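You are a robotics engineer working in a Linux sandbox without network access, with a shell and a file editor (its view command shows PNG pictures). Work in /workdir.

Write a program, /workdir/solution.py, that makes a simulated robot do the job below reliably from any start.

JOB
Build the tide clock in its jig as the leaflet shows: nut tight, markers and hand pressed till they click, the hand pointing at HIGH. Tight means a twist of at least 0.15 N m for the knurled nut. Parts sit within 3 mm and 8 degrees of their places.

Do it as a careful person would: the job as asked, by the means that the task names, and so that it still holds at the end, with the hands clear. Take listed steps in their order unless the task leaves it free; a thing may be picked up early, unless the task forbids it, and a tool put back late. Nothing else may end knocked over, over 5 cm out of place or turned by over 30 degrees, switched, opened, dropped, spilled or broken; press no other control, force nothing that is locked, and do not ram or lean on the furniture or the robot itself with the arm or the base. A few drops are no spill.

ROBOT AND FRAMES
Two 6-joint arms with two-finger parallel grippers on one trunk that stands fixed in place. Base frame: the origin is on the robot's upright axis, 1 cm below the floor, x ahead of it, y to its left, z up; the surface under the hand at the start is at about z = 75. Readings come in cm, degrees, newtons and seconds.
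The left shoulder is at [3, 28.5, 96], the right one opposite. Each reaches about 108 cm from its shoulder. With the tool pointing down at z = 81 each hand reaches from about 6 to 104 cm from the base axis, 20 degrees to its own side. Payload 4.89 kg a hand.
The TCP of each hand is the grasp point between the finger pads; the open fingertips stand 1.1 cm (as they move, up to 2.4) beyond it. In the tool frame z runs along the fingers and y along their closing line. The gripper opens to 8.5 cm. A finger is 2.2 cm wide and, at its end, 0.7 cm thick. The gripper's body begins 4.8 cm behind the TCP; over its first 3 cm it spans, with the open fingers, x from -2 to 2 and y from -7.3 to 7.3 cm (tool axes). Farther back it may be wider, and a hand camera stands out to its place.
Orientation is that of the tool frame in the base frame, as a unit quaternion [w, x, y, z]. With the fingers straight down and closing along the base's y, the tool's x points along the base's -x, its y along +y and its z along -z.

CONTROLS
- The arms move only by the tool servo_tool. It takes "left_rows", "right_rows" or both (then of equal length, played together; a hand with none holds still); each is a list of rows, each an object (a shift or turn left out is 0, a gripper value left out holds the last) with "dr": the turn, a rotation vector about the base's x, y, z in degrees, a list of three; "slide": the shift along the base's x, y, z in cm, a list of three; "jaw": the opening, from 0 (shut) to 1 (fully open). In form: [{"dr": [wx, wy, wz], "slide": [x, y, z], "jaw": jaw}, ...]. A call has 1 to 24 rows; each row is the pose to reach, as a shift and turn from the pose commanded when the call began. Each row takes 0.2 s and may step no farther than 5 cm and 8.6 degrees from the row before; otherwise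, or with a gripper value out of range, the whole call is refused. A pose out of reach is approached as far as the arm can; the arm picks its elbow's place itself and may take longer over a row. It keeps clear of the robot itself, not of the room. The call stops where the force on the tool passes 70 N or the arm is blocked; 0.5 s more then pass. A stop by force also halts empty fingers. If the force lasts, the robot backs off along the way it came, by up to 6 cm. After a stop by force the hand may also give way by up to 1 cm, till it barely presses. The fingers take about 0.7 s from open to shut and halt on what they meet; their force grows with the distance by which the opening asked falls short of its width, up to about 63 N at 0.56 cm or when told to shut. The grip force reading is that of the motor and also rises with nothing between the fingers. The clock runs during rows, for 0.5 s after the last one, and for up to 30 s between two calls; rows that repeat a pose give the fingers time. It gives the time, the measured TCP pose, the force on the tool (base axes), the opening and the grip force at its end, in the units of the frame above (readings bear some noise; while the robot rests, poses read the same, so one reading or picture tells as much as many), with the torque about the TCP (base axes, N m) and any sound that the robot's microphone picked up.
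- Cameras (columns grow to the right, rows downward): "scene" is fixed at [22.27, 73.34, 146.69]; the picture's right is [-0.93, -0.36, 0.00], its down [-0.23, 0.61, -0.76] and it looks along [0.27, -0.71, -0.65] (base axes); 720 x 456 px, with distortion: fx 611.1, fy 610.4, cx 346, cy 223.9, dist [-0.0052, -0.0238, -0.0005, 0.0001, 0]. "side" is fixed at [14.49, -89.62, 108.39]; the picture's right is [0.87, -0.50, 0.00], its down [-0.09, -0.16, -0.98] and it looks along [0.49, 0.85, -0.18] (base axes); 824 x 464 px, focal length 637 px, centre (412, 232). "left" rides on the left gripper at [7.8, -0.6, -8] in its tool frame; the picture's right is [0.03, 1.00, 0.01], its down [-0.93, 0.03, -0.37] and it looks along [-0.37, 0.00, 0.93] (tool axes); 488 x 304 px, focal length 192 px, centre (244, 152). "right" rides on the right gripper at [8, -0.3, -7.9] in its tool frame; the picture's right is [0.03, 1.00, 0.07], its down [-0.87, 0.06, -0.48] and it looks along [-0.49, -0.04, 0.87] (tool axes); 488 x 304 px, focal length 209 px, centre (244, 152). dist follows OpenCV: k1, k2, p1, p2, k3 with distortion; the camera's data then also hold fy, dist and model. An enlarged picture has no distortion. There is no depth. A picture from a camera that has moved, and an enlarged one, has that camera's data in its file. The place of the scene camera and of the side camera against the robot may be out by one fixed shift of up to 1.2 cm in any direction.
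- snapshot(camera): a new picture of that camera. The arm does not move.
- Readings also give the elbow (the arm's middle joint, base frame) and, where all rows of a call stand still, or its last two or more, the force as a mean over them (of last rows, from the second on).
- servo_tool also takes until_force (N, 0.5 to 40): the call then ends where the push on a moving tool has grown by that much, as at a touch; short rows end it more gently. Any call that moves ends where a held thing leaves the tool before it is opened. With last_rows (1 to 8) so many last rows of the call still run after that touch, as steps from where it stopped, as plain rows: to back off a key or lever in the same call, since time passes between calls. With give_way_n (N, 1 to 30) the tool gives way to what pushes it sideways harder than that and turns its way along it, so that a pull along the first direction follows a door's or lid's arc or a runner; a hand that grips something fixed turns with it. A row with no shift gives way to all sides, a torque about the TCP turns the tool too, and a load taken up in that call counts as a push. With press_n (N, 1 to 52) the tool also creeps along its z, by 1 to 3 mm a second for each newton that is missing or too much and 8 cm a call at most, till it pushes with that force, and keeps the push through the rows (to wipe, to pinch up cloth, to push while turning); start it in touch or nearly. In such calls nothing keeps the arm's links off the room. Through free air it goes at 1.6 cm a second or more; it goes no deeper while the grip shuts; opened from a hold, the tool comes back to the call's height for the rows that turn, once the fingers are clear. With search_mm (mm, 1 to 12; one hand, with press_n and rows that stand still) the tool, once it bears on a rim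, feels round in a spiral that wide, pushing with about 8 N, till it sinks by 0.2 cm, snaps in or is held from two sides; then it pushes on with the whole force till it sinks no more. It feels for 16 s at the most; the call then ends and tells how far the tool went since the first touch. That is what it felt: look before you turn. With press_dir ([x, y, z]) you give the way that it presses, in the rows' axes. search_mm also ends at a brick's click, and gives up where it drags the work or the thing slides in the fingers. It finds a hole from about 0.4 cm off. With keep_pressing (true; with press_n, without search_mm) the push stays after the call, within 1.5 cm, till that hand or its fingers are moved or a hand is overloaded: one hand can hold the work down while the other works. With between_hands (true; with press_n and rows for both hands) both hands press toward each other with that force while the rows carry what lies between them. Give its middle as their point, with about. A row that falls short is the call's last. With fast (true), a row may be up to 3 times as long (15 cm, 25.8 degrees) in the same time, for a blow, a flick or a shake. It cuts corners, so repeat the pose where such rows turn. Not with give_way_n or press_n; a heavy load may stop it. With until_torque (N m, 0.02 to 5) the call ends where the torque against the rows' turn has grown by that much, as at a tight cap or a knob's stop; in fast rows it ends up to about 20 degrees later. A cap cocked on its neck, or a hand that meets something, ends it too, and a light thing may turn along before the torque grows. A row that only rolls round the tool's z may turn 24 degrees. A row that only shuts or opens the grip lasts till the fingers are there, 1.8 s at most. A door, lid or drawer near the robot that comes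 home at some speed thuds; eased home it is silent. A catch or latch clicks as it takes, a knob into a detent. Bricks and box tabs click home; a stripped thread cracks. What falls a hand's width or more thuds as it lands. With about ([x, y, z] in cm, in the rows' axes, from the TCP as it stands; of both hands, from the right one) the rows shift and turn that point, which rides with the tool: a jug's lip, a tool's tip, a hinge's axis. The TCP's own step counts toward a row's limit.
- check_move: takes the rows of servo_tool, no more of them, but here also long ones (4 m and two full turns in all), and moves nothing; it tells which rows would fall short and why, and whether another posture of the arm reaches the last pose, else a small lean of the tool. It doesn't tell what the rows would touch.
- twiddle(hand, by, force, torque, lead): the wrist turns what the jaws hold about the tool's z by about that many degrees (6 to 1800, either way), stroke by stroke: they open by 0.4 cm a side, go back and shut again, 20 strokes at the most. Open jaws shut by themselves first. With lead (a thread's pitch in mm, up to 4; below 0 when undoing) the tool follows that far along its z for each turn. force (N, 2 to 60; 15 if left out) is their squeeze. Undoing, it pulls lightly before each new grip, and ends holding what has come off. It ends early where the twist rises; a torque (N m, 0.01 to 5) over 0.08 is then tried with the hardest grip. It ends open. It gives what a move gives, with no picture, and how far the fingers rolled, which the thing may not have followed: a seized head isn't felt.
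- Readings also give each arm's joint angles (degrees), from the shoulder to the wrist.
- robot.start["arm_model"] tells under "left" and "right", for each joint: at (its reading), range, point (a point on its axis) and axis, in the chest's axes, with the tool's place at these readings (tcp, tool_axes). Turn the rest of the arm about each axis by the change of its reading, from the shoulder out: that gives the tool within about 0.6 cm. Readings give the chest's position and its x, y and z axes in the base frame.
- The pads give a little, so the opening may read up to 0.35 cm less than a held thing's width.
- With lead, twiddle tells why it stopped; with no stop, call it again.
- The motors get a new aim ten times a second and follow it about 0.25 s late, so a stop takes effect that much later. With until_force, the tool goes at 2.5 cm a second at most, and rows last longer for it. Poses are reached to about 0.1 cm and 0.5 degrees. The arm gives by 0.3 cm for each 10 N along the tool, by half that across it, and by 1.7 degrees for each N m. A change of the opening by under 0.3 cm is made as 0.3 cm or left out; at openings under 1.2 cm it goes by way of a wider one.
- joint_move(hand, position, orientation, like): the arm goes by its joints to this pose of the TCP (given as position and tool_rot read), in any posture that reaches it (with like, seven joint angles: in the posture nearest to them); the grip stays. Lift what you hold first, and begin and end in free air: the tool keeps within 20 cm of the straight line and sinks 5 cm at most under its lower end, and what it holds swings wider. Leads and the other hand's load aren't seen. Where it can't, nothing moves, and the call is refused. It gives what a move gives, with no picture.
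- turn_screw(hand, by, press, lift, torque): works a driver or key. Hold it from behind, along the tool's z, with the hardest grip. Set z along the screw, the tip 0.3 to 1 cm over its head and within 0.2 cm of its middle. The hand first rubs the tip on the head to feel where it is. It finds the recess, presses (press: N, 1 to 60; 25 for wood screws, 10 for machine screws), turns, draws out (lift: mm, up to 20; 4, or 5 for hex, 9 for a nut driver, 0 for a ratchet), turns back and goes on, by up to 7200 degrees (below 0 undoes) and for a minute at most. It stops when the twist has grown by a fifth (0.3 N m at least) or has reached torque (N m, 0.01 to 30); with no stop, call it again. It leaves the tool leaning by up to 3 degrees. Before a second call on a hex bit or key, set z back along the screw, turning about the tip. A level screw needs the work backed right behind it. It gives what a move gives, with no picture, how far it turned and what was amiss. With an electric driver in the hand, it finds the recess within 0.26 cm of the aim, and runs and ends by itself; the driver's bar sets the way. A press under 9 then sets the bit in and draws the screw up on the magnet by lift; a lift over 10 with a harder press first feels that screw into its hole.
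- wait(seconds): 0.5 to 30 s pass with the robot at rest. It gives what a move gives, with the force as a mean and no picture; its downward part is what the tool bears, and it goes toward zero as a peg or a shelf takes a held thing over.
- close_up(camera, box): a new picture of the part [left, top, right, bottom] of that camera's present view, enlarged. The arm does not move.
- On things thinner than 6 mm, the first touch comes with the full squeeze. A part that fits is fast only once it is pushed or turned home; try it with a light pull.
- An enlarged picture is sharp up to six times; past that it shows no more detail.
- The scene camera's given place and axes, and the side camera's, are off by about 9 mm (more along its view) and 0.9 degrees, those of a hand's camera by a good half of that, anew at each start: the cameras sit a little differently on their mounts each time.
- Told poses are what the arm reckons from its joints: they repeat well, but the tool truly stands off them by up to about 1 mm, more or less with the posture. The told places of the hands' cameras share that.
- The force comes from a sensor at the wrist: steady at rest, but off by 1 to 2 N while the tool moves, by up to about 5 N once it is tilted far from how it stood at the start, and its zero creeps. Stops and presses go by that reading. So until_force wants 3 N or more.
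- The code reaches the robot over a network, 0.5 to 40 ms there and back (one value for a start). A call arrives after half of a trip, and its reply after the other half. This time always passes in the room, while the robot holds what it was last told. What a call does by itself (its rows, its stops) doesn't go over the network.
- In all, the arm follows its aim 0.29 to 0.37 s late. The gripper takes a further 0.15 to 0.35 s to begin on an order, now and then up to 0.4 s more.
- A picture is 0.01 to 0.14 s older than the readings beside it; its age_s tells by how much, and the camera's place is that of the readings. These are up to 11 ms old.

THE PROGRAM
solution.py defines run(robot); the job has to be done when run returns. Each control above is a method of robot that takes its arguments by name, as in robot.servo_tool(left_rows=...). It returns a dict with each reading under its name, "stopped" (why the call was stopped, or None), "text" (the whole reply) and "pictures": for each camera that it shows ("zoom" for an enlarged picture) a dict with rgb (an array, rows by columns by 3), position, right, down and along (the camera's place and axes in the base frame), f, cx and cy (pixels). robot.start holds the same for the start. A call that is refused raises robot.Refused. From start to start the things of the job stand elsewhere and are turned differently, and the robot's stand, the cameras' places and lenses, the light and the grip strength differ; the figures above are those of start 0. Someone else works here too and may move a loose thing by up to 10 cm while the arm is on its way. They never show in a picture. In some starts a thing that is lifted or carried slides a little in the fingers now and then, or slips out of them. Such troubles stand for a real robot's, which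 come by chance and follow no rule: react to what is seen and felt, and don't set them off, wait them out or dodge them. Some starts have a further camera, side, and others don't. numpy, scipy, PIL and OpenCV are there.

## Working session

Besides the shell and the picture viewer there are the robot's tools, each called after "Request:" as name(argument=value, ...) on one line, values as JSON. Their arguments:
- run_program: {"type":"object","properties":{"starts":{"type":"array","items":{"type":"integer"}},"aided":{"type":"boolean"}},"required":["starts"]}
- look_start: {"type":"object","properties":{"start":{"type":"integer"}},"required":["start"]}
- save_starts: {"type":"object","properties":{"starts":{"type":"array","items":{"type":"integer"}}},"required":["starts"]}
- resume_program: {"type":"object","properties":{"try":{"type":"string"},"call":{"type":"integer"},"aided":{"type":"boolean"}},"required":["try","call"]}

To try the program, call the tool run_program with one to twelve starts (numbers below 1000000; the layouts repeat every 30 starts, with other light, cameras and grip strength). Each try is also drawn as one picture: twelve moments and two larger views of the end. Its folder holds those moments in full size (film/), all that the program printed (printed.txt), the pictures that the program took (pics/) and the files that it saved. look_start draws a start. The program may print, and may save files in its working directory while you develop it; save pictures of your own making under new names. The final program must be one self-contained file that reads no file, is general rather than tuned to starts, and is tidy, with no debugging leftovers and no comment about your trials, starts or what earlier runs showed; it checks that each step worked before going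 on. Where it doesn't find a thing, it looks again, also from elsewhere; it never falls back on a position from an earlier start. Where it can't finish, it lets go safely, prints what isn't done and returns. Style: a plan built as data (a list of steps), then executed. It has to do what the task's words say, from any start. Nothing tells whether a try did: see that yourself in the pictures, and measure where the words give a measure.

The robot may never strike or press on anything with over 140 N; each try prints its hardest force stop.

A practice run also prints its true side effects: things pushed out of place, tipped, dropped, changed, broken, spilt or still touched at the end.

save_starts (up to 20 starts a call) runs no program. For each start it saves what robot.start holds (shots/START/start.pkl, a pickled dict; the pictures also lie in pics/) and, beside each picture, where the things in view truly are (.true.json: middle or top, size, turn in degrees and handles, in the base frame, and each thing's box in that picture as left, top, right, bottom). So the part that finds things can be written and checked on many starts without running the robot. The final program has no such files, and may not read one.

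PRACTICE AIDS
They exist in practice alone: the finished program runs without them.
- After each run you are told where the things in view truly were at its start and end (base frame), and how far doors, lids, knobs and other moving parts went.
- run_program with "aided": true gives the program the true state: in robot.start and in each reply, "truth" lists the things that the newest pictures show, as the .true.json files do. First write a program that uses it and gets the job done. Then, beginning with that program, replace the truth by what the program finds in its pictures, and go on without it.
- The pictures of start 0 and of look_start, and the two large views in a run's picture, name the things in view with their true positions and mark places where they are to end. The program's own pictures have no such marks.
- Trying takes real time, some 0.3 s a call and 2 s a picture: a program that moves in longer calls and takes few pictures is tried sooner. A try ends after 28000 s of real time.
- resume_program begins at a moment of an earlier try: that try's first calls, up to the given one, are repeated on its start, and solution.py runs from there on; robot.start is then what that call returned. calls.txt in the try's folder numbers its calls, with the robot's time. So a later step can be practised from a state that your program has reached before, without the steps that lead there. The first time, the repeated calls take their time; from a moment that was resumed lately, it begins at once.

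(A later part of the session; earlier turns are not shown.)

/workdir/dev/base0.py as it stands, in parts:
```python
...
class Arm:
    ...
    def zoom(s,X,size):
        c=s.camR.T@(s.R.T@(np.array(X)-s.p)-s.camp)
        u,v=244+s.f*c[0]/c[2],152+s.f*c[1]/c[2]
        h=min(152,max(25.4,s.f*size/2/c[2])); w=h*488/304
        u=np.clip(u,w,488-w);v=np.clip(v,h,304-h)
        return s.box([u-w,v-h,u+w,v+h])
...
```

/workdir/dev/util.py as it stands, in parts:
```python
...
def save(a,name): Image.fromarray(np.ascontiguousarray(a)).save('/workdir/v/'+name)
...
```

```bash
cd /workdir && cat > dev/leafs.py <<'E'
import sys,glob
from PIL import Image,ImageDraw
runs=sorted(glob.glob(f'runs/{sys.argv[1]}_start*'))
W,H=488,304
im=Image.new('RGB',(W*3,H*((len(runs)+2)//3)))
for i,r in enumerate(runs):
    z=sorted(glob.glob(r+'/pics/*zoom.png'),key=lambda p:int(p.split('/')[-1].split('_')[0]))
    k=int(sys.argv[2]) if len(sys.argv)>2 else 11
    p=Image.open(z[k]).convert('RGB').resize((W,H))
    ImageDraw.Draw(p).text((3,3),r.split('/')[-1]+' '+z[k].split('/')[-1],fill='red')
    im.paste(p,(W*(i%3),H*(i//3)))
im.save('v/leafs.png')
E
python dev/leafs.py 054; cat src/60_handle.py
```

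```text
# ---------------------------------------------------------------- taking parts and putting them down

Handling = collections.namedtuple("Handling", [
    "level",    # the height on the part at which it is gripped
    "dip",      # how far the pads reach below that
    "width",
    "slant",    # how far from upright the tool may be that sets it in
    "entry",    # the height over its seat at which it may first touch
    "enough"])  # and that from which it finds its seat by itself
HANDLING = {"movement": Handling(1.2, 0.42, 2 * CASE_HALF, 32, POCKET_HEIGHT, 0.3),
            "washer": Handling(0.09, 0.3, 2 * WASHER_RADIUS, 64, 2.07, 0.65),
            "nut": Handling(0.42, 0.25, 2 * NUT_RADIUS, 4, 1.17, 0.3),
            "marker": Handling(0.5, 0.3, 2 * HEAD_RADIUS, 64, STEM_LENGTH, 0.68),
            "hand": Handling(0.75, 0.42, 2 * HUB_RADIUS, 64, 0.5, 0.16)}
SLIGHT_PITCHES, STEEP_PITCHES = (0, -15, 15, -30, 30), (-38, -44, 45, 52, 60)
SLIDES = (0.45, 0.9)
CRAMPED, FAILED_GRASP = 12.0, 30.0      # the risk of a grasp that may brush a loose thing, and of one that has failed
OVER_HANGER = 2.0                       # from the middle of the case to where a finger clears the hanger
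PROBES = np.vstack([np.zeros(3), ring(0.22, 0, 6), ring(0.45, 0, 10)])

Grasp = collections.namedtuple("Grasp", "cost risk arm pose width opening square onward", defaults=[None])


def case_side(pose, way):
    """The direction straight across the movement's case that is nearest to this one."""
    return max((side.R[:, 0] for side in quarter_turns(pose)), key=lambda across: across @ way)


def square_pinches(part, floor):
    """Tool poses that close squarely across a part's axis, with the width that they meet."""
    level, dip, width = HANDLING[part.kind][:3]
    points, axis, tilt = [part.pose.world(Z * level)], part.pose.axis, part.pose.tilt
    dip = min(dip if tilt < 30 else 0.72, points[0][2] - floor + 0.08)
    if 30 < tilt < 150:
        yaws = heading(axis) + np.array([0, 180])
        points += [points[0] + OVER_HANGER * unit(Z - axis[2] * axis)] * (part.kind == "movement")
    else:
        yaws = part.pose.yaw + np.arange(0, 360, 90 if part.kind == "movement" else 15)
    for point, yaw, pitch in itertools.product(points, yaws, SLIGHT_PITCHES + (STEEP_PITCHES if tilt > 30 else ())):
        pose = pinch(point, tool(yaw, pitch), dip, width)
        if tilt > 30 and pitch:
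            # The pads' leading corner will be their lowest once the part is turned: hold it back.
            ahead, lead = unit(pose.axis * [1, 1, 0]), 0.62 if part.kind in ("hand", "movement") else 0.82
            pose = pose.shifted(ahead * min(0.0, lead - ((pose.world(pad_rim(width)) - point) @ ahead).max()))
        if part.kind == "movement":
            pose = Pose(point, swing(pose.R[:, 1], case_side(part.pose, pose.R[:, 1]))).carrying(pose.shifted(-point))
        yield pose, width * part.pose.s


def makeshift_pinches(part, floor):
    """Tool poses that close on a part's body from any side, to get it out of a corner."""
    body = part.pose.world(np.vstack(BODIES[part.kind][:1 + (part.kind == "marker")])) - part.middle
    dip = min(0.38, part.middle[2] - floor + 0.08)
    for yaw, pitch, slide in itertools.product(range(0, 360, 15), SLIGHT_PITCHES + (45,), (0, -0.7, 0.7)):
        R = tool(heading(part.pose.axis) + yaw, pitch)
        span = body @ R[:, 1]
        point = part.middle + R[:, 1] * (span.max() + span.min()) / 2 + slide * np.cross(R[:, 1], Z)
        yield pinch(point, R, dip, np.ptp(span)), np.ptp(span)


def stem_pinches(part, floor):
    """Tool poses that close on the end of a marker's stem, where that is clear of the floor."""
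    axis, width = part.pose.axis, 2 * STEM_RADIUS * part.pose.s
    end = part.pose.world(Z * (0.2 - STEM_LENGTH))
    if part.kind == "marker" and end[2] > floor + 0.5:
        yaws = heading(axis) + np.arange(0, 360, 15 if part.pose.tilt > 150 else 180)
        for yaw, pitch, slide in itertools.product(yaws, SLIGHT_PITCHES, (0, 0.6)):
            yield pinch(end - slide * axis * [1, 1, 0], tool(yaw, pitch), 0.3, width), width


def likeness(one, other):
    """How nearly, from 0 to 1, two tool poses put the fingertips at the same places."""
    off = (one.world(2.4 * Z) - other.world(2.4 * Z)) / [1.5, 1.5, 0.7]
    return np.exp(-off @ off - 6 * norm(np.cross(one.R[:, 1], other.R[:, 1])) ** 2)


def closes_freely(obstacles, part, arm, pose, width):
    """Whether the fingers would catch nothing but the part, nor land on what sticks out of it."""
    bodies = [HEAD] * int(width < 1.2) if part.kind == "marker" else BODIES[part.kind][1:]
    limbs = bodies and Obstacles([(part.pose, body) for body in bodies])
    if limbs and any(limbs.room(arm, pose.shifted(height * Z), width) < 0 for height in (0.0, 0.6, 1.2)):
        return False
    return obstacles.room(arm, pose.shifted(0.25 * Z), width) > 0


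def grasps(bench, part, pinches=square_pinches):
    """The ways to take a part, the easiest first."""
    obstacles, litter, found = bench.obstacles(part), bench.litter(), []
    floor = Obstacles(bench.floors()).top(part.middle + 0.3 * Z)
    for (pose, width), arm in itertools.product(pinches(part, floor), bench.rig.arms):
        for play in (1.1, 0.6):
            opening = min(width + play, FULL_OPENING)
            cost = obstacles.crowding(arm, pose, opening)
            if cost < np.inf and closes_freely(obstacles, part, arm, pose, width):
                risk = (25 * max(0.0, 0.3 - litter.room(arm, pose, opening))
                        + sum(FAILED_GRASP * likeness(bad, pose) for bad in bench.bad_grasps))
                cost += (risk - 10 * play + abs(arm.roll(pose)) / 60 + 60 * (arm is not bench.arm)
                         + (part.pose.tilt < 30) * angle_between(pose.axis, -part.pose.axis))
                found.append(Grasp(cost, risk, arm, pose, width, opening, pinches is square_pinches))
                break
    return sorted(found, key=lambda grasp: grasp.cost)


def interim_grasps(bench, part):
    """Grasps to lay a part down anew with, the least risky first.

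    At about equal risk, square ones that can turn it over come before those on its ends or its stem.
    """
    axis = part.pose.axis
    merits = {square_pinches: lambda pose: -2 * max(90, angle_between(pose.axis, -axis)),
              makeshift_pinches: lambda pose: 60 * (pose.R[:, 1] @ axis) ** 2 + pose.tilt / 3,
              stem_pinches: lambda pose: angle_between(pose.axis, axis) / 3}
    ways = [way for pinches, merit in merits.items() for way in
            sorted(grasps(bench, part, pinches), key=lambda way: (way.risk // CRAMPED, way.cost - merit(way.pose)))[:5]]
    return sorted(ways, key=lambda way: way.risk // CRAMPED)


def pad_clearance(bench, part, pose):
    """How much higher than at its seat a part has to stay for the pads to clear the dial."""
    if part.kind == "movement":
        return -np.inf
    return bench.dial.p[2] + 0.08 - pose.world(pad_rim(HANDLING[part.kind].width))[:, 2].min()


def spins(bench, arm, part, grip, seat):
    """The costs and turns about its seat's axis with which a part, so gripped, can be set in, the easiest first."""
    handling, obstacles, found = HANDLING[part.kind], bench.obstacles(part), []
    lift = max(0.0, pad_clearance(bench, part, seat.holder(grip)))
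    if lift < handling.enough and angle_between(grip.axis, -Z) < handling.slant:
        for spin in (0,) if part.kind in ("movement", "hand") else range(0, 360, 15):
            pose = seat.spun(spin).holder(grip).shifted(lift * Z)
            found.append((obstacles.crowding(arm, pose, handling.width + 0.9) + abs(arm.roll(pose)) / 60, spin))
    return sorted(entry for entry in found if entry[0] < np.inf)


def direct_grasps(bench, part, seat):
    """A few grasps with which a part can be set straight into its seat, the easiest first."""
    options = ((grasp, spins(bench, grasp.arm, part, grasp.pose.holding(part.pose), seat))
               for grasp in grasps(bench, part) if grasp.risk <= FAILED_GRASP)
    fitting = (grasp._replace(cost=grasp.cost + turns[0][0] + 20 / len(turns),
                              onward=seat.spun(turns[0][1]).holder(grasp.pose.holding(part.pose)))
               for grasp, turns in options if turns)
    return sorted(itertools.islice(fitting, 6), key=lambda grasp: grasp.cost)


def approach(bench, part, ways):
    """Brings a hand over a part for the first of these grasps that it can get to; returns that grasp, or None."""
    for grasp in ways:
        arm = grasp.arm
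        use(bench, arm)
        if grasp.onward and not bench.rig.can_follow({arm: arm.through((grasp.onward.shifted(10 * Z), grasp.onward))}):
            continue
        try:
            bench.hover(arm, [grasp.pose], 5.0 if part.kind == "movement" else 3.0, grasp.opening)
            return grasp
        except NoWay:
            continue
    return None


def out_from_under(dial, part):
    """The level shift that draws a part out from under the dial's overhang."""
    middle = dial.local(part.middle) * [1, 1, 0]
    away = dial.world(middle) - dial.world(np.clip(middle, -DIAL_HALF, DIAL_HALF))
    inward = ((part.middle - part.pose.world(np.vstack(BODIES[part.kind]))) @ unit(away)).max()
    return unit(away) * max(0.0, inward + 1.0 - norm(away))


def take(bench, part, grasp):
    """Grips and lifts the part over which the hand stands."""
    arm, pose = grasp.arm, grasp.pose
    note("take", part.name, part.pose, arm.side, pose, grasp.cost, grasp.opening, grasp.square, grasp.risk)
    if angle_between(arm.pose.carrying(arm.camera).p - part.middle, Z) < 45:
        view = arm.picture(part.middle, 4 + 1.6 * HANDLING[part.kind].width)
        if not stands_there(bench.past_dial(view, part.middle), part, 0.4):
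            raise Setback("the %s is no longer where it was" % part.name)
    bench.bad_grasps.append(pose)
    if not arm.go(pose, stride=0.25, until_force=4):
        if arm.pose.p[2] > pose.p[2] + 0.3:
            raise Setback("the fingers met something beside the %s" % part.name)
        arm.shift(0.08 * Z)
    part.width = min(grasp.width, HANDLING[part.kind].width * bench.scale)
    arm.set_jaws(part.width - 0.5)
    note("gripped", arm.opening, part.width)
    if not -0.35 < arm.opening - part.width < (0.2 if grasp.square else FULL_OPENING):
        raise Setback("the %s was not gripped" % part.name)
    grip = arm.pose.holding(part.pose)
    if grasp.square:
        R = swing(case_side(grip, Y), Y) if part.kind == "movement" else swing(grip.axis, grip.axis * [1, 0, 1])
        grip = grip.turned_about(MIDDLES[part.kind], R @ grip.R).shifted(-Y * grip.world(MIDDLES[part.kind]))
    arm.held, part.grip, part.down = part, grip, -arm.pose.R[2]
    aside = out_from_under(bench.dial, part) * (part.kind == "movement")
    way_up = map(arm.aim.carrying(grip).shifted, (1.4 * Z, 1.8 * Z + aside, 3.2 * Z + aside))
    carry(bench.rig, {arm: grip}, *way_up, stride=0.5)
    bench.bad_grasps.pop()


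def glide(start, goals, stride):
    """Evenly spaced poses from a start through the goals."""
    poses = []
    for a, b in zip((start,) + goals, goals):
        count = int(max(norm(b.p - a.p) / stride, norm(turn_between(a.R, b.R)) / 4)) + 1
        poses += [a.towards(b, (k + 1) / count) for k in range(count)]
    return poses


def carry(rig, grips, *goals, stride=0.2):
    """Moves a thing that one or two hands hold; returns the force that acts on them together."""
    arm, grip = next(iter(grips.items()))
    poses = glide(arm.aim.carrying(grip), goals, stride) + [goals[-1]]
    if not rig.play({arm: [pose.holder(grip) for pose in poses] for arm, grip in grips.items()}):
        raise Setback("a part was lost or stopped while it was carried")
    return sum(arm.force for arm in grips)


def sight_held(view, arm, part):
    """The pose of a held part and the share of its outline that shows.

    Its weight may have made it slide, though not across the fingers. Where a pointer droops, the hub tells the place.
    """
    spread, fits = (0.2, 0.2, 0.2, 0, 0, 5 * (part.kind in ("hand", "movement")), 0.2), []
    slides = [(0.0, -Z), *itertools.product(SLIDES, (-Z, arm.pose.R @ part.down))]
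    for (slide, down), outline in itertools.product(slides, (None, hub_outline)[:1 + (part.kind == "hand")]):
        guess = part.pose.shifted(slide * down)
        pose, share = fit_part([view], part.kind, guess, spread, (8, 4, 2, 2), outline)
        doubt = (0.2 * (slide > 0) + 0.1 * slide + norm(pose.p - guess.p) + 2 * abs(pose.s / guess.s - 1)
                 + 3 * max(0.0, abs((pose.p - guess.p) @ arm.pose.R[:, 1]) - 0.12) + 0.2 * bool(outline))
        fits.append((share - doubt, pose, share))
    return max(fits, key=lambda found: found[0])[1:]


def regauge(bench, arm, seat):
    """Measures in one picture how the part sits between the fingers and where its seat is, which it returns."""
    part = arm.held
    part.pose = arm.pose.carrying(part.grip)
    view = arm.picture(part.middle - Z, {"movement": 13, "hand": 12}.get(part.kind, 8))
    pose, share = sight_held(view, arm, part)
    note("regauge", part.name, (pose.p - part.pose.p) @ arm.pose.R, pose.s / part.pose.s, share)
    if share > 0.5:
        part.grip = arm.pose.holding(Pose(pose.world(MIDDLES[part.kind]) - part.pose.s * pose.R @ MIDDLES[part.kind],
                                          pose.R, part.pose.s))
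    for body in BODIES[part.kind]:
        view.hide(pose.world(body))
    if part.kind != "movement":
        dial, share = fit([view], bench.dial, dial_outline, (0.03, 0.03, 0.01, 0, 0, 0, 0), (6, 3, 2), "darkness")
        note("   seat", dial.p - bench.dial.p, share)
        if share > 0.5:
            return seat.shifted(dial.p - bench.dial.p)
    return seat


def feel_in(rig, grips, seat, entry, enough, lowest):
    """Lowers a carried thing onto its seat, giving way sideways and trying round about where it stands on a rim."""
    arm, grip = next(iter(grips.items()))
    for probe in PROBES:
        goal, height, push, stalls = seat.shifted(probe), entry, np.zeros(3), 0
        unloaded = carry(rig, grips, goal.shifted((entry + 0.35) * Z))
        while height > lowest if push[2] < 7 else norm(push[:2]) > 1.5 and stalls < 3:
            if push[2] < 7:
                height = max(lowest, height - 0.35)
            else:
                stalls += 1
            if norm(push[:2]) > 1.5:
                goal = goal.shifted(np.clip(push * [1, 1, 0] / 50, -0.1, 0.1))
            push = carry(rig, grips, goal.shifted(height * Z)) - unloaded
        left = arm.pose.carrying(grip).p[2] - seat.p[2]
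        note("felt", probe, goal.p - seat.p, left, height, push)
        if left < max(enough, lowest + 0.2):
            return True
        carry(rig, grips, goal.shifted((entry + 0.6) * Z), stride=0.5)
    return False


def let_go(arm):
    part = arm.held
    part.pose = arm.pose.carrying(part.grip)
    arm.go(Pose(np.r_[arm.aim.p[:2], max(arm.aim.p[2], arm.pose.p[2])], arm.aim.R))
    arm.set_jaws(max(arm.opening, HANDLING[part.kind].width * part.pose.s - 0.1) + 0.9)
    arm.held = part.grip = None
    arm.shift((5.0 if part.kind == "movement" else 3.2) * Z, stride=0.8)


def free_places(bench, arm):
    """Clear places on as much of the bench as has been looked over, the roomiest and handiest first."""
    places = bench.ground.world(box(range(-18, 14, 2), range(-44, 32, 2), (0,)) if bench.rack
                                else box(range(-20, 14, 2), range(6, 32, 2), (0,)))
    room = np.min([field.distance(places + Z) for field in (bench.obstacles(TOP), bench.litter())], 0)
    stretch = norm((places - arm.shoulder - [46, -22 * arm.sign, 0])[:, :2], axis=1)
    chosen = []
    for k in np.argsort(0.08 * stretch - np.minimum(room, 7.0)):
        if room[k] > 3.0 and all(norm(places[k] - other) > 7 for other in chosen):
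            chosen.append(places[k])
    return chosen


def resting_poses(bench, arm):
    """Tool poses that lay the held part down at a clear place: a marker on its side, all else upright."""
    part, obstacles = arm.held, bench.obstacles()
    body = np.vstack([part.grip.world(np.vstack(BODIES[part.kind])), pad_rim(arm.opening)])
    tilt = 86.0 if part.kind == "marker" else 0.0
    pitch = min(range(-38, 61, 2), key=lambda pitch: abs(angle_between(tool(0, pitch) @ part.grip.axis, Z) - tilt)
                + abs(pitch) / 5)
    for place in free_places(bench, arm):
        poses = [Pose(np.r_[(place - R @ part.grip.p)[:2], bench.table - (body @ R[2]).min()], R)
                 for R in (tool(yaw, pitch) for yaw in range(0, 360, 30))]
        costs = [obstacles.crowding(arm, pose, arm.opening + 0.9) + abs(arm.roll(pose)) / 60 for pose in poses]
        yield from (poses[k] for k in np.argsort(costs) if costs[k] < np.inf)


def lay_down(bench, arm, seat=None):
    """Puts the held part on the bench, if possible so that it can be taken to the given seat from there."""
    part = arm.held
    poses, scores = list(itertools.islice(resting_poses(bench, arm), 48)), []
    for pose in poses * bool(seat):
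        ways = direct_grasps(bench, Part(part.kind, pose.carrying(part.grip)), seat)
        scores.append((sum(1.0 if way.arm is arm else 0.2 for way in ways), pose))
        if scores[-1][0] >= 3:
            break
    pose = bench.hover(arm, [pose for _, pose in sorted(scores, key=lambda entry: -entry[0])[:3]] + poses, 2.5)
    note("lay down", part.name, pose.carrying(part.grip))
    arm.go(pose.shifted(-0.6 * Z), stride=0.25, until_force=4)
    let_go(arm)
    forget(bench, part)


def forget(bench, part):
    """Keeps of a loose part only about where it should be."""
    bench.parts.remove(part)
    bench.last_seen = part.middle
    if part.name in TINTS:
        level = Obstacles(bench.floors()).top(part.middle + Z) + 0.7
        bench.spots.insert(0, Spot(np.r_[part.middle[:2], level], np.array(TINTS[part.name]), 9.0, part.name))


def make_room(bench, part, risk):
    """Lays a loose neighbour of a part aside, if it can be gripped at less than this risk; tells whether it did."""
    spot = min(bench.loose_spots(), key=lambda spot: norm(spot.p - part.middle), default=None)
    neighbour = spot and norm(spot.p - part.middle) < 4.0 and examine(bench, spot)
    if not neighbour:
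        return False
    strike_off(bench, neighbour)
    bench.parts.append(neighbour)
    grasp = approach(bench, neighbour, [way for way in interim_grasps(bench, neighbour) if way.risk < risk])
    if not grasp:
        forget(bench, neighbour)
        return False
    take(bench, neighbour, grasp)
    lay_down(bench, bench.arm)
    forget(bench, part)
    return True


def fetch(bench, name, place):
    """Takes up a part so that it can go to its place; lays it down anew where that needs another grip."""
    for _ in range(5):
        part = find_movement(bench) if name == "movement" else seek(bench, name)
        arm_for(bench, part.middle)
        tumbled = part.kind == "movement" and part.pose.tilt > 30
        direct = not tumbled and approach(bench, part, direct_grasps(bench, part, bench.seat(place)))
        if direct:
            take(bench, part, direct)
            return part
        ways = interim_grasps(bench, part)
        risk = ways[0].risk if ways else np.inf
        if risk > CRAMPED and make_room(bench, part, risk):
            continue
        grasp = approach(bench, part, ways)
        if not grasp:
            raise Setback("there is no room to grip the %s" % name)
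        take(bench, part, grasp)
        lay_down(bench, bench.arm, bench.seat(place))
    raise Setback("no grip was found with which the %s can be fitted" % name)


def bring(bench, name, place):
    """Fetches a part and lowers it onto its seat; it is still held afterwards."""
    part = fetch(bench, name, place)
    arm, handling = bench.arm, HANDLING[part.kind]
    part.seat, part.clicks = bench.seat(place), bench.rig.clicks
    for _ in range(2):
        seat = bench.seat(place)
        poses = [seat.spun(spin).holder(part.grip) for _, spin in spins(bench, arm, part, part.grip, seat)]
        seat = bench.hover(arm, poses, handling.entry + 2.2).carrying(part.grip)
        note("bring", name, seat.holder(part.grip))
        seat = regauge(bench, arm, seat)
        pose = seat.holder(part.grip)
        arm.go(pose.shifted((handling.entry + 0.9) * Z), stride=0.25)
        arm.aim = arm.aim.towards(arm.pose, 0.6)
        lowest = max(-0.25, pad_clearance(bench, part, pose))
        if feel_in(bench.rig, {arm: part.grip}, seat, handling.entry, handling.enough, lowest):
            return part
    raise Setback("the %s did not go into its place" % name)
```

View /workdir/v/leafs.png

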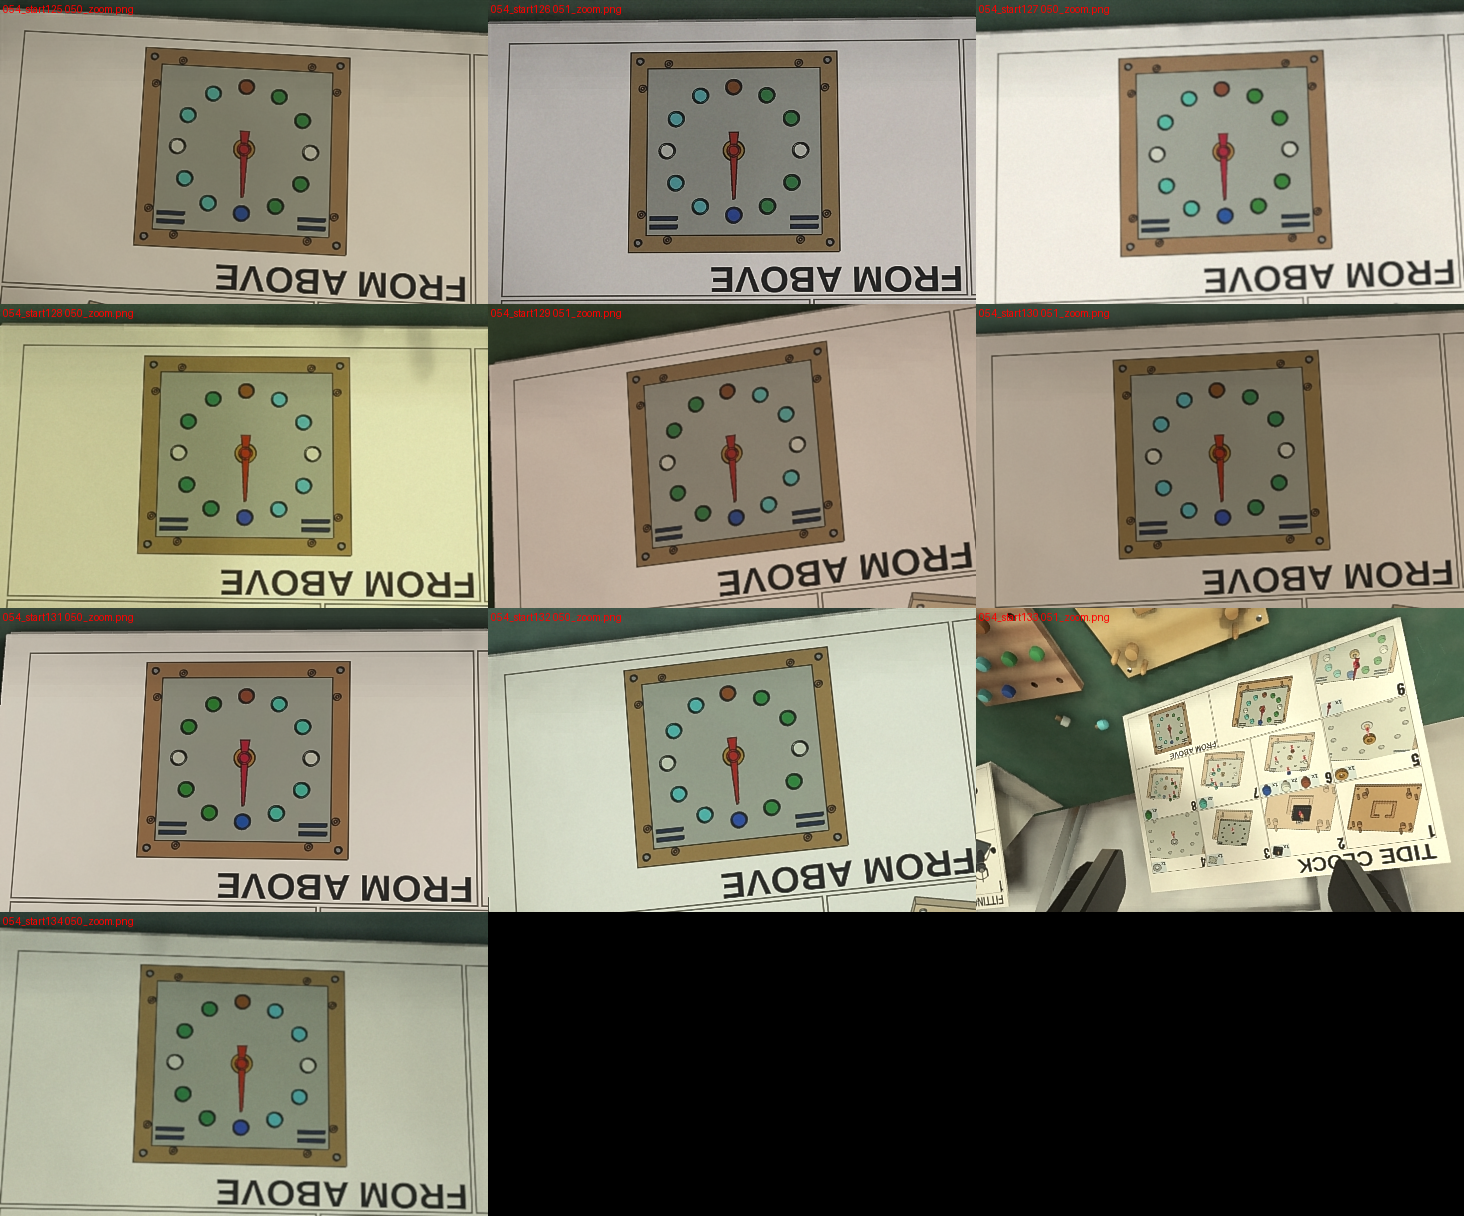

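View /workdir/runs/054_start128/film.png

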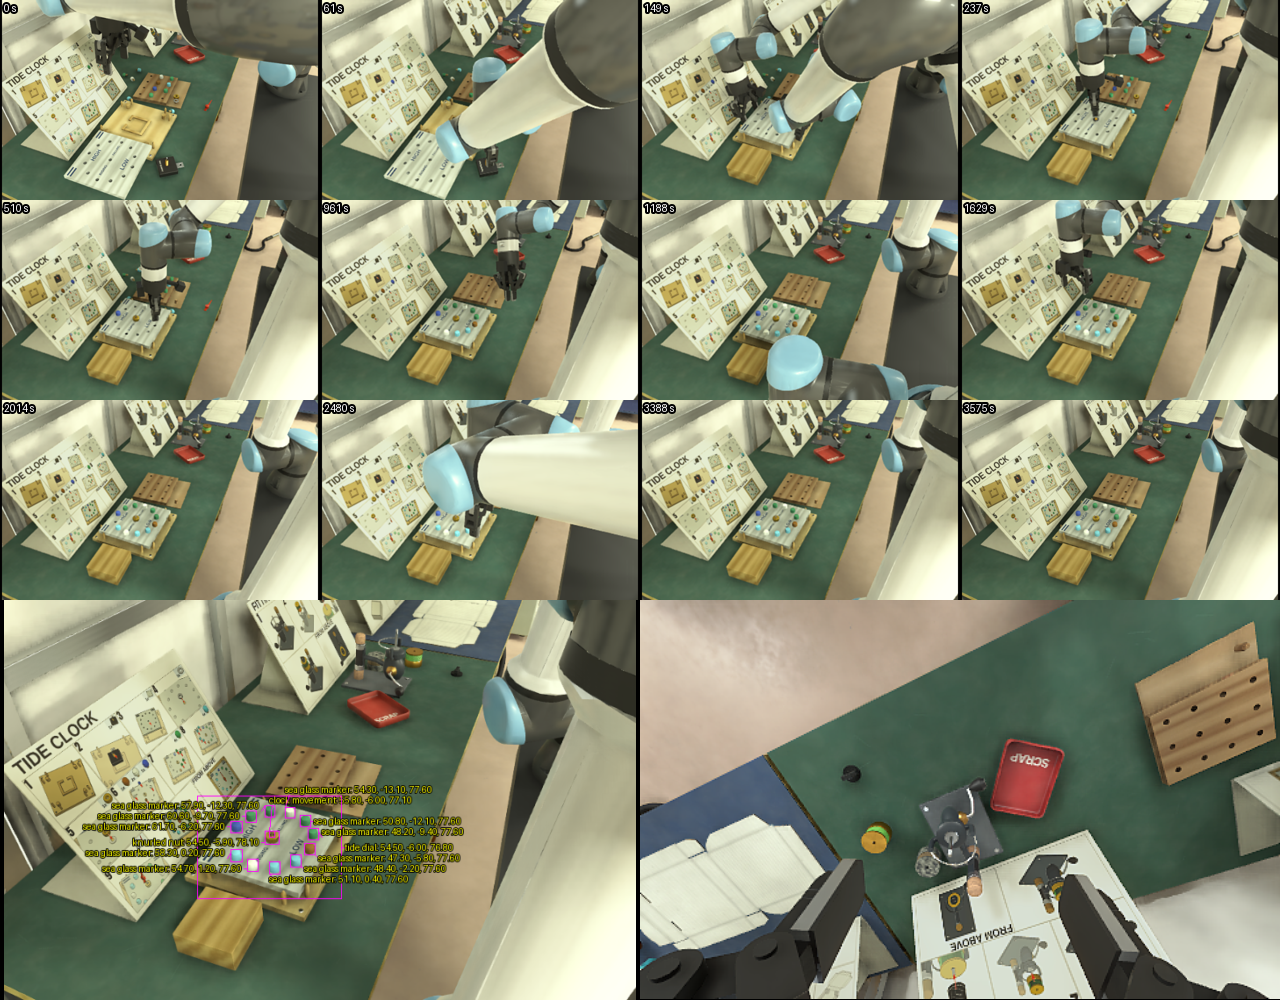

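```bash
cd /workdir && ls runs/054_start128/film; ls runs/054_start133/pics/*zoom.png | sed -n 12,15p; python - <<'E'
from PIL import Image,ImageDraw
import glob
f=sorted(glob.glob('runs/054_start128/film/*.png'))
print(Image.open(f[0]).size)
im=Image.new('RGB',(1440,1368))
for i,k in enumerate([0,3,4,5,6]):
    p=Image.open(f[k]).convert('RGB').resize((720,456));ImageDraw.Draw(p).text((3,3),f[k].split('/')[-1],fill='red')
    im.paste(p,(720*(i%2),456*(i//2)))
z=sorted(glob.glob('runs/054_start133/pics/*zoom.png'))
im.paste(Image.open(z[12]).convert('RGB').resize((720,456)),(720,912))
im.save('v/m.png')
E
```

```text
00_0s.png
01_61s.png
02_149s.png
03_237s.png
04_510s.png
05_961s.png
06_1188s.png
07_1629s.png
08_2014s.png
09_2480s.png
10_3388s.png
11_3575s.png
runs/054_start133/pics/051_zoom.png
runs/054_start133/pics/054_zoom.png
runs/054_start133/pics/057_zoom.png
runs/054_start133/pics/061_zoom.png
(640, 400)
```

View /workdir/v/m.png

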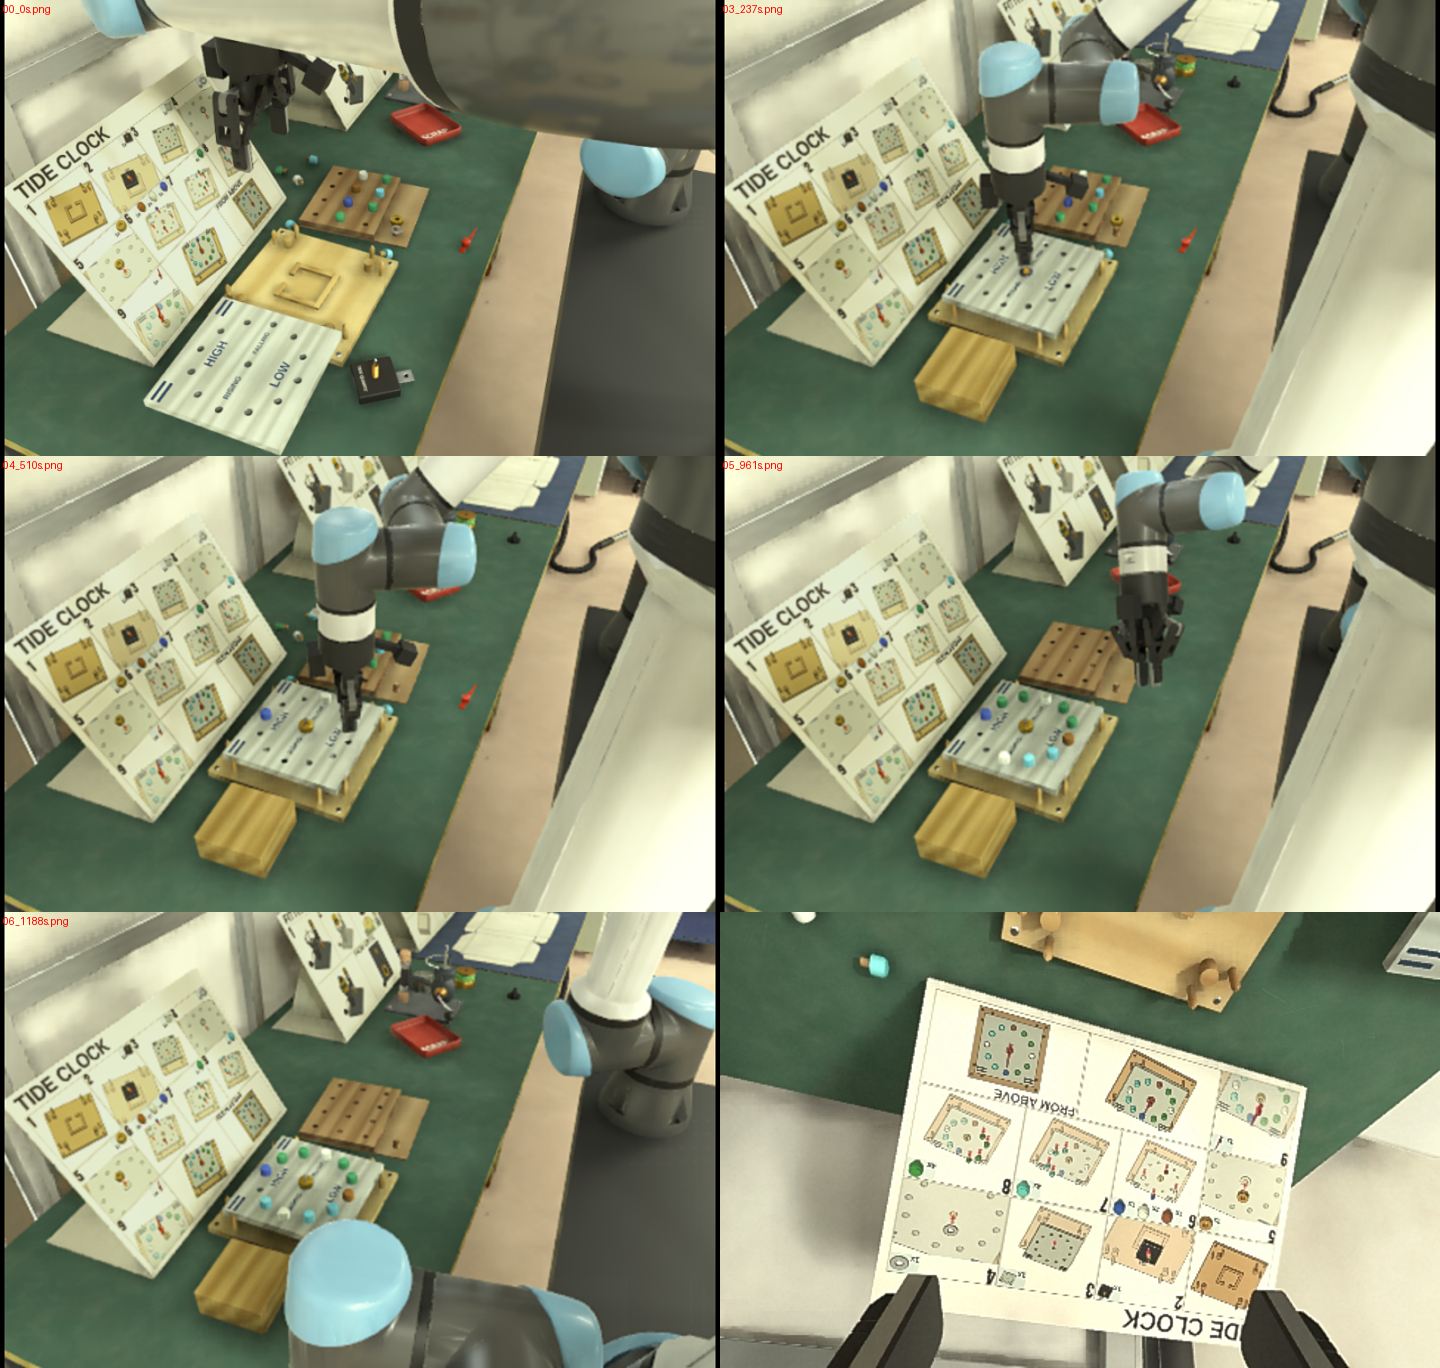

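```bash
cd /workdir && ls runs/054_start128/pics | sed 's/^[0-9]*_//' | sort | uniq -c; ls runs/054_start128/pics | head -12; ls runs/054_start128/pics | sort -n | tail -5; awk '$2>505 && $2<520' runs/054_start128/calls.txt | head -3;  awk '$2>955 && $2<970' runs/054_start128/calls.txt | head -3; cat dev/build.sh dev/l.sh dev/res.sh; cat dev/p.py
```

```text
      4 left.json
      4 left.png
      2 right.json
      2 right.png
      1 scene.json
      1 scene.png
      1 side.json
      1 side.png
    530 zoom.json
    530 zoom.png
000_left.json
000_left.png
000_right.json
000_right.png
000_scene.json
000_scene.png
000_side.json
000_side.png
001_left.json
001_left.png
002_right.json
002_right.png
2206_zoom.png
2209_zoom.json
2209_zoom.png
2212_zoom.json
2212_zoom.png
288 506.8 s servo_tool
289 506.9 s check_move
290 509.7 s servo_tool
604 958.3 s servo_tool
605 959.1 s servo_tool
606 960.9 s servo_tool
#!/bin/bash
# build.sh [dev files...]: all of src, then the dev files
cd /workdir; cat src/*.py > solution.py
for f in "$@"; do cat dev/$f.py >> solution.py; done
python -m py_compile solution.py && wc -l solution.py
#!/bin/bash
# l.sh RUN [from [to [width]]]: notes of a run
f=$(ls /workdir/runs/${1/./_start}/log.txt /workdir/runs/$1_*/log.txt 2>/dev/null | head -1)
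awk -v a=${2:-0} -v b=${3:-99999} '{n=substr($1,2)+0; if ($1!~/^#/ || (n>=a && n<=b)) print}' $f | grep -E "${ALL:+.|}"'twiddle|!!|heard|cpu|\. check|^#[0-9]+ +[a-zA-Z]|^[^#]' | grep -v -e CHECKP -e '\. pic' | sed -e 's/ s[01]\.[0-9]*>/>/g' -e "s/{'hand.*lead': 1.0}//" -e 's/  */ /g' | cut -c1-${4:-170}
#!/bin/bash
# res.sh RUNDIR K [STOP] [extra dev files]: build a program that resumes at step K
cd /workdir; f=$(ls runs/$1/ck_*_$2.pkl | tail -1); dev/build.sh trace full "${@:4}" >/dev/null
echo "_BLOB='$(base64 -w0 $f)'" >> solution.py; echo "_STOP=${3:-99}" >> solution.py; echo $f
"p.py RUN COLS callno... : montage of pictures by call number"
import sys;sys.path.insert(0,'/workdir/dev')
from util import *
B=bycall(sys.argv[1]);ims=[]
for a in sys.argv[3:]:
  for n in range(int(a.split(':')[0]),int(a.split(':')[-1])+1):
    if n in B:
        im=np.array(Image.open(B[n]).convert('RGB'))
        if im.shape[1]==488: im=im[::-1,::-1].copy()
        cv2.putText(im,str(n),(3,18),0,.6,(255,255,0),2); ims.append(im)
c=int(sys.argv[2]); w=min(488,1400//c)
mont(ims,c,'/workdir/v/m.png',size=(w,w*304//488))
```

```bash
cd /workdir && cat src/45_bench.py
```

```text
# ---------------------------------------------------------------- the bench and moving about on it

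# How far a way may swerve inward and upward, in cm.
DETOURS = ((0, None), (0, 0), (0, 1.8), (0, 3.5), (0, 7), (8, 7), (0, 14), (16, 12), (8, 22), (24, 18))


class Obstacles:
    """Convex bodies as prisms in their own frames; turned bodies count as cylinders."""

    def __init__(self, bodies):
        self.p = np.array([pose.world((body.min(0) + body.max(0)) / 2) for pose, body in bodies])
        self.R = np.array([pose.R for pose, _ in bodies])
        self.halves = np.array([pose.s * np.ptp(body, axis=0) / 2 for pose, body in bodies])[:, None]
        self.rounding = self.halves[..., 0] * np.array([[len(body) > 16] for _, body in bodies])

    def distance(self, points):
        q = np.abs((points - self.p[:, None]) @ self.R) - self.halves
        x, y, z = q[..., 0] + self.rounding, q[..., 1] + self.rounding, q[..., 2]
        side = np.hypot(np.maximum(x, 0), np.maximum(y, 0)) + np.minimum(np.maximum(x, y), 0) - self.rounding
        return (np.hypot(np.maximum(side, 0), np.maximum(z, 0)) + np.minimum(np.maximum(side, z), 0)).min(0)

    def gaps(self, arm, pose, opening):
        """How far each piece of the arm stays off; the bulkier ones are given a wider berth."""
        points, radii = arm.spheres(pose, opening)
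        return self.distance(points) - radii - 0.25 * np.maximum(radii - 0.35, 0)

    def room(self, arm, pose, opening):
        return self.gaps(arm, pose, opening).min()

    def crowding(self, arm, pose, opening):
        """How tight a pose is that is come to from above; infinite where it cannot be had."""
        if not (arm.reaches(pose) and arm.reaches(pose.shifted(4 * Z))):
            return np.inf
        gaps = self.gaps(arm, pose.shifted(0.25 * Z), opening)
        return np.exp(-2 * gaps).sum() if gaps.min() > 0.1 else np.inf

    def top(self, point):
        """The height of the highest surface below a point."""
        heights = point[2] - np.arange(0, 12, 0.01)
        inside = self.distance(np.c_[np.tile(point[:2], (len(heights), 1)), heights]) <= 0
        return heights[inside.argmax()]


class Bench:
    """The robot and all that it has found out about its workplace."""

    def __init__(self, robot):
        self.rig = Rig(robot)
        self.left, self.right = self.rig.arms
        self.table, self.scale = TOLD_TABLE, 1.0
        self.dial = self.pedestal = self.jig = self.rack = self.leaflet = self.scrap_tray = None
        self.parts, self.spots = [], []
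        self.arm, self.last_seen, self.bad_grasps = self.left, None, []

    @property
    def ground(self):
        """The jig's frame at the level of the bench top."""
        return Pose(np.r_[self.jig.p[:2], self.table], self.jig.R)

    def spans(self, point):
        """Whether a point lies over this workplace's share of the bench top."""
        x, y, _ = self.ground.local(point)
        return -27 < x < 34 and -56 < y < 37

    def seat(self, place):
        """The pose of a part at a place on the dial, or with no place in the jig's pocket."""
        return self.jig if place is None else Pose(self.dial.world(place), self.dial.R, self.scale)

    def floors(self):
        """The level things on which a part may lie, as far as they are known."""
        things = [(Pose(Z * self.table), TOP), (self.pedestal, PEDESTAL), (self.dial, DIAL_BODY),
                  (self.jig, JIG_BOARD), (self.rack, RACK_BLOCK), (self.rack, TRAY)]
        return [(pose, body) for pose, body in things if pose]

    def furniture(self):
        room = self.jig and Pose(self.jig.p, self.jig.R)
        easel = room and room.carrying(Pose(NEIGHBOURS_EASEL, turn(-LEAFLET_LEAN * Y)))
        things = [(self.jig, JIG_FITTINGS), (room, KEEP_OUT), (self.rack, PEG), (self.leaflet, [EASEL]),
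                  (easel, [EASEL]), (Pose(np.zeros(3)), [TRUNK])]
        return (self.floors() + [(pose, body) for pose, bodies in things if pose for body in bodies]
                + [self.scrap_tray] * bool(self.scrap_tray))

    def obstacles(self, without=None):
        """All that stands fast: the furniture, the parts that are known and those seated in the rack."""
        bodies = [(part.pose, body) for part in self.parts for body in BODIES[part.kind]
                  if part is not without and part.grip is None]
        bodies += [(spot.seat.pose, BODIES[spot.seat.kind][0]) for spot in self.spots if spot.seat]
        return Obstacles(bodies + [(pose, body) for pose, body in self.furniture() if body is not without])

    def loose_spots(self):
        return [spot for spot in self.spots if spot.strength > 0.3 and not spot.seat and not spot.vain_looks]

    def litter(self):
        """The loose things, which would give way to a touch."""
        return Obstacles([(Pose(np.zeros(3)), TRUNK)] + [(Pose(spot.p), LUMP) for spot in self.loose_spots()])

    def route(self, arm, goal, opening):
        """The corners of the ways to a goal that are clear and within reach, the roomy and low ones first."""
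        fields, start = (self.obstacles(), self.litter()), arm.aim
        load = arm.held.grip.world(np.vstack(BODIES[arm.held.kind])) if arm.held else np.zeros((1, 3))

        def room(pose):
            return min(min(field.room(arm, pose, opening), field.distance(pose.world(load)).min()) for field in fields)

        ends = [(end, room(end)) for end in (start, goal)]

        def berth(pose):
            """The room at a pose, which counts as ample where it grows on the way from a tight end."""
            spare = room(pose) if arm.reaches(pose) else -np.inf
            needed = min(given - 0.2 * abs(given) - 0.05 + 0.15 * norm(pose.p - end.p)
                         + 0.02 * norm(turn_between(pose.R, end.R)) for end, given in ends)
            return np.inf if spare > needed else spare

        inward, narrow = unit((arm.shoulder + [35, -15 * arm.sign, 0] - (start.p + goal.p) / 2) * [1, 1, 0]), []
        for pull, rise in DETOURS:
            corners = [start, goal]
            if rise is not None:
                top = max(start.p[2], goal.p[2]) + rise
                corners[1:1] = [Pose(np.r_[pose.p[:2], top] + pull * inward, pose.R) for pose in corners]
            way = [pose for a, b in zip(corners, corners[1:]) for pose in arm.path(a, b, 1.5)]
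            berths = list(itertools.takewhile(lambda spare: spare > 0.4, map(berth, way)))
            if len(berths) == len(way) and min(berths) > 1.5:
                yield tuple(corners[1:])
            elif len(berths) == len(way):
                narrow.append((min(berths), tuple(corners[1:])))
        yield from (corners for _, corners in sorted(narrow, key=lambda entry: -entry[0]))

    def hover(self, arm, poses, height, opening=None):
        """Brings the tool to this height over the first of the poses that it can get to, and returns that pose."""
        for pose in itertools.islice(poses, 12):
            goal = pose.shifted(height * Z)
            for corners in itertools.islice(self.route(arm, goal, max(arm.opening, opening or 0.0)), 4):
                if self.rig.can_follow({arm: arm.through(corners + (pose,))}):
                    if not arm.go(*corners, opening=opening) or norm(arm.pose.p - goal.p) > 0.6:
                        arm.aim = arm.pose
                        raise Setback("the %s arm was stopped on its way" % arm.side)
                    arm.aim = arm.aim.towards(arm.pose, 0.3)
                    return pose
        raise NoWay("no clear way for the %s arm" % arm.side)

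    def travel(self, arm, goal, opening=None):
        self.hover(arm, [goal], 0.0, opening)

    def park(self, arm):
        rest = Pose([40.0, 70.0 * arm.sign, 114.0], tool(30 * arm.sign))
        if norm(arm.pose.p - rest.p) > 2.0:
            self.travel(arm, rest)

    def look(self, arm, point, distance, size, side=Z, yaw=None, shun=None):
        """A close-up of a point from about this distance, as nearly from the given side as may be.

        The hand turns as little as it can, or else to about `yaw`; `shun` is a side to keep away from.
        """
        obstacles, stations = self.obstacles(), []
        sight = turn(-17 * Y) @ Z
        for spin, pitch, farther in itertools.product(range(-180, 180, 20), range(-43, 48, 10), (0, 8)):
            R = tool(spin, pitch)
            pose = Pose(point - R @ (arm.camera.p + (distance + farther) * sight), R)
            if arm.reaches(pose):
                cost = angle_between(-R @ sight, side) + abs(pitch) / 5 + 2 * farther
                cost += abs(arm.roll(pose) - arm.roll(arm.aim)) / 20 if yaw is None else abs(wrap(spin - yaw)) / 2
                cost += 0 if shun is None else 4 * max(0.0, 28 - angle_between(-R @ sight, shun))
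                stations.append((cost, pose))
        clear = (pose for _, pose in sorted(stations, key=lambda s: s[0])
                 if obstacles.room(arm, pose, FULL_OPENING) > 1.0)
        self.hover(arm, clear, 0.0, FULL_OPENING)
        return arm.picture(point, size)

    def past_dial(self, view, point):
        """A view of a point, with the dial blanked out unless the point lies on it."""
        if np.abs(self.dial.local(point)).max() > DIAL_HALF - 1:
            view.hide(self.dial.world(DIAL_BODY))
        return view

    def touch(self, arm, point, part=None):
        """Sets the shut fingers on what lies at about this point; returns the height of its top."""
        obstacles = self.obstacles(part)
        clear = (pose for pose in fingertip_poses(arm, point) if obstacles.room(arm, pose.shifted(0.6 * Z), 0.0) > 0.5)
        pose = self.hover(arm, clear, 2.2, 0.0)
        if arm.go(pose.shifted(-0.8 * Z), stride=0.2, until_force=4):
            raise Setback("nothing was felt where something should be")
        return arm.pose.world(pad_rim(0.0))[:, 2].min()


def fingertip_poses(arm, point):
    """Poses within reach that set the shut fingers on a point, the most upright and nearest first."""
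    poses = [(abs(pitch), pinch(point, tool(yaw, pitch), 0.0, 0.0))
             for pitch in (0, -10, 10, -20, 20, -30, 30) for yaw in range(-180, 180, 15)]
    poses.sort(key=lambda entry: entry[0] + abs(arm.roll(entry[1]) - arm.roll(arm.aim)) / 40)
    return (pose for _, pose in poses if arm.reaches(pose.shifted(-2 * Z)) and arm.reaches(pose.shifted(4 * Z)))
```

```bash
cd /workdir && cat > dev/pz.py <<'E'
import sys,glob
from PIL import Image,ImageDraw
r=sys.argv[1].replace('.','_start'); c=int(sys.argv[2]); a,b=map(int,sys.argv[3].split(':'))
z=sorted(glob.glob(f'runs/{r}/pics/*.png'),key=lambda p:int(p.split('/')[-1].split('_')[0]))
z=[p for p in z if a<=int(p.split('/')[-1].split('_')[0])<=b]
W=1500//c;H=W*304//488
im=Image.new('RGB',(W*c,H*((len(z)+c-1)//c)))
for i,p in enumerate(z):
    q=Image.open(p).convert('RGB').rotate(180).resize((W,H),Image.LANCZOS)
    ImageDraw.Draw(q).text((3,3),p.split('/')[-1][:-9],fill='yellow')
    im.paste(q,(W*(i%c),H*(i//c)))
im.save('v/m.png');print(len(z))
E
python dev/pz.py 054.128 7 300:680
```

```text
44
```

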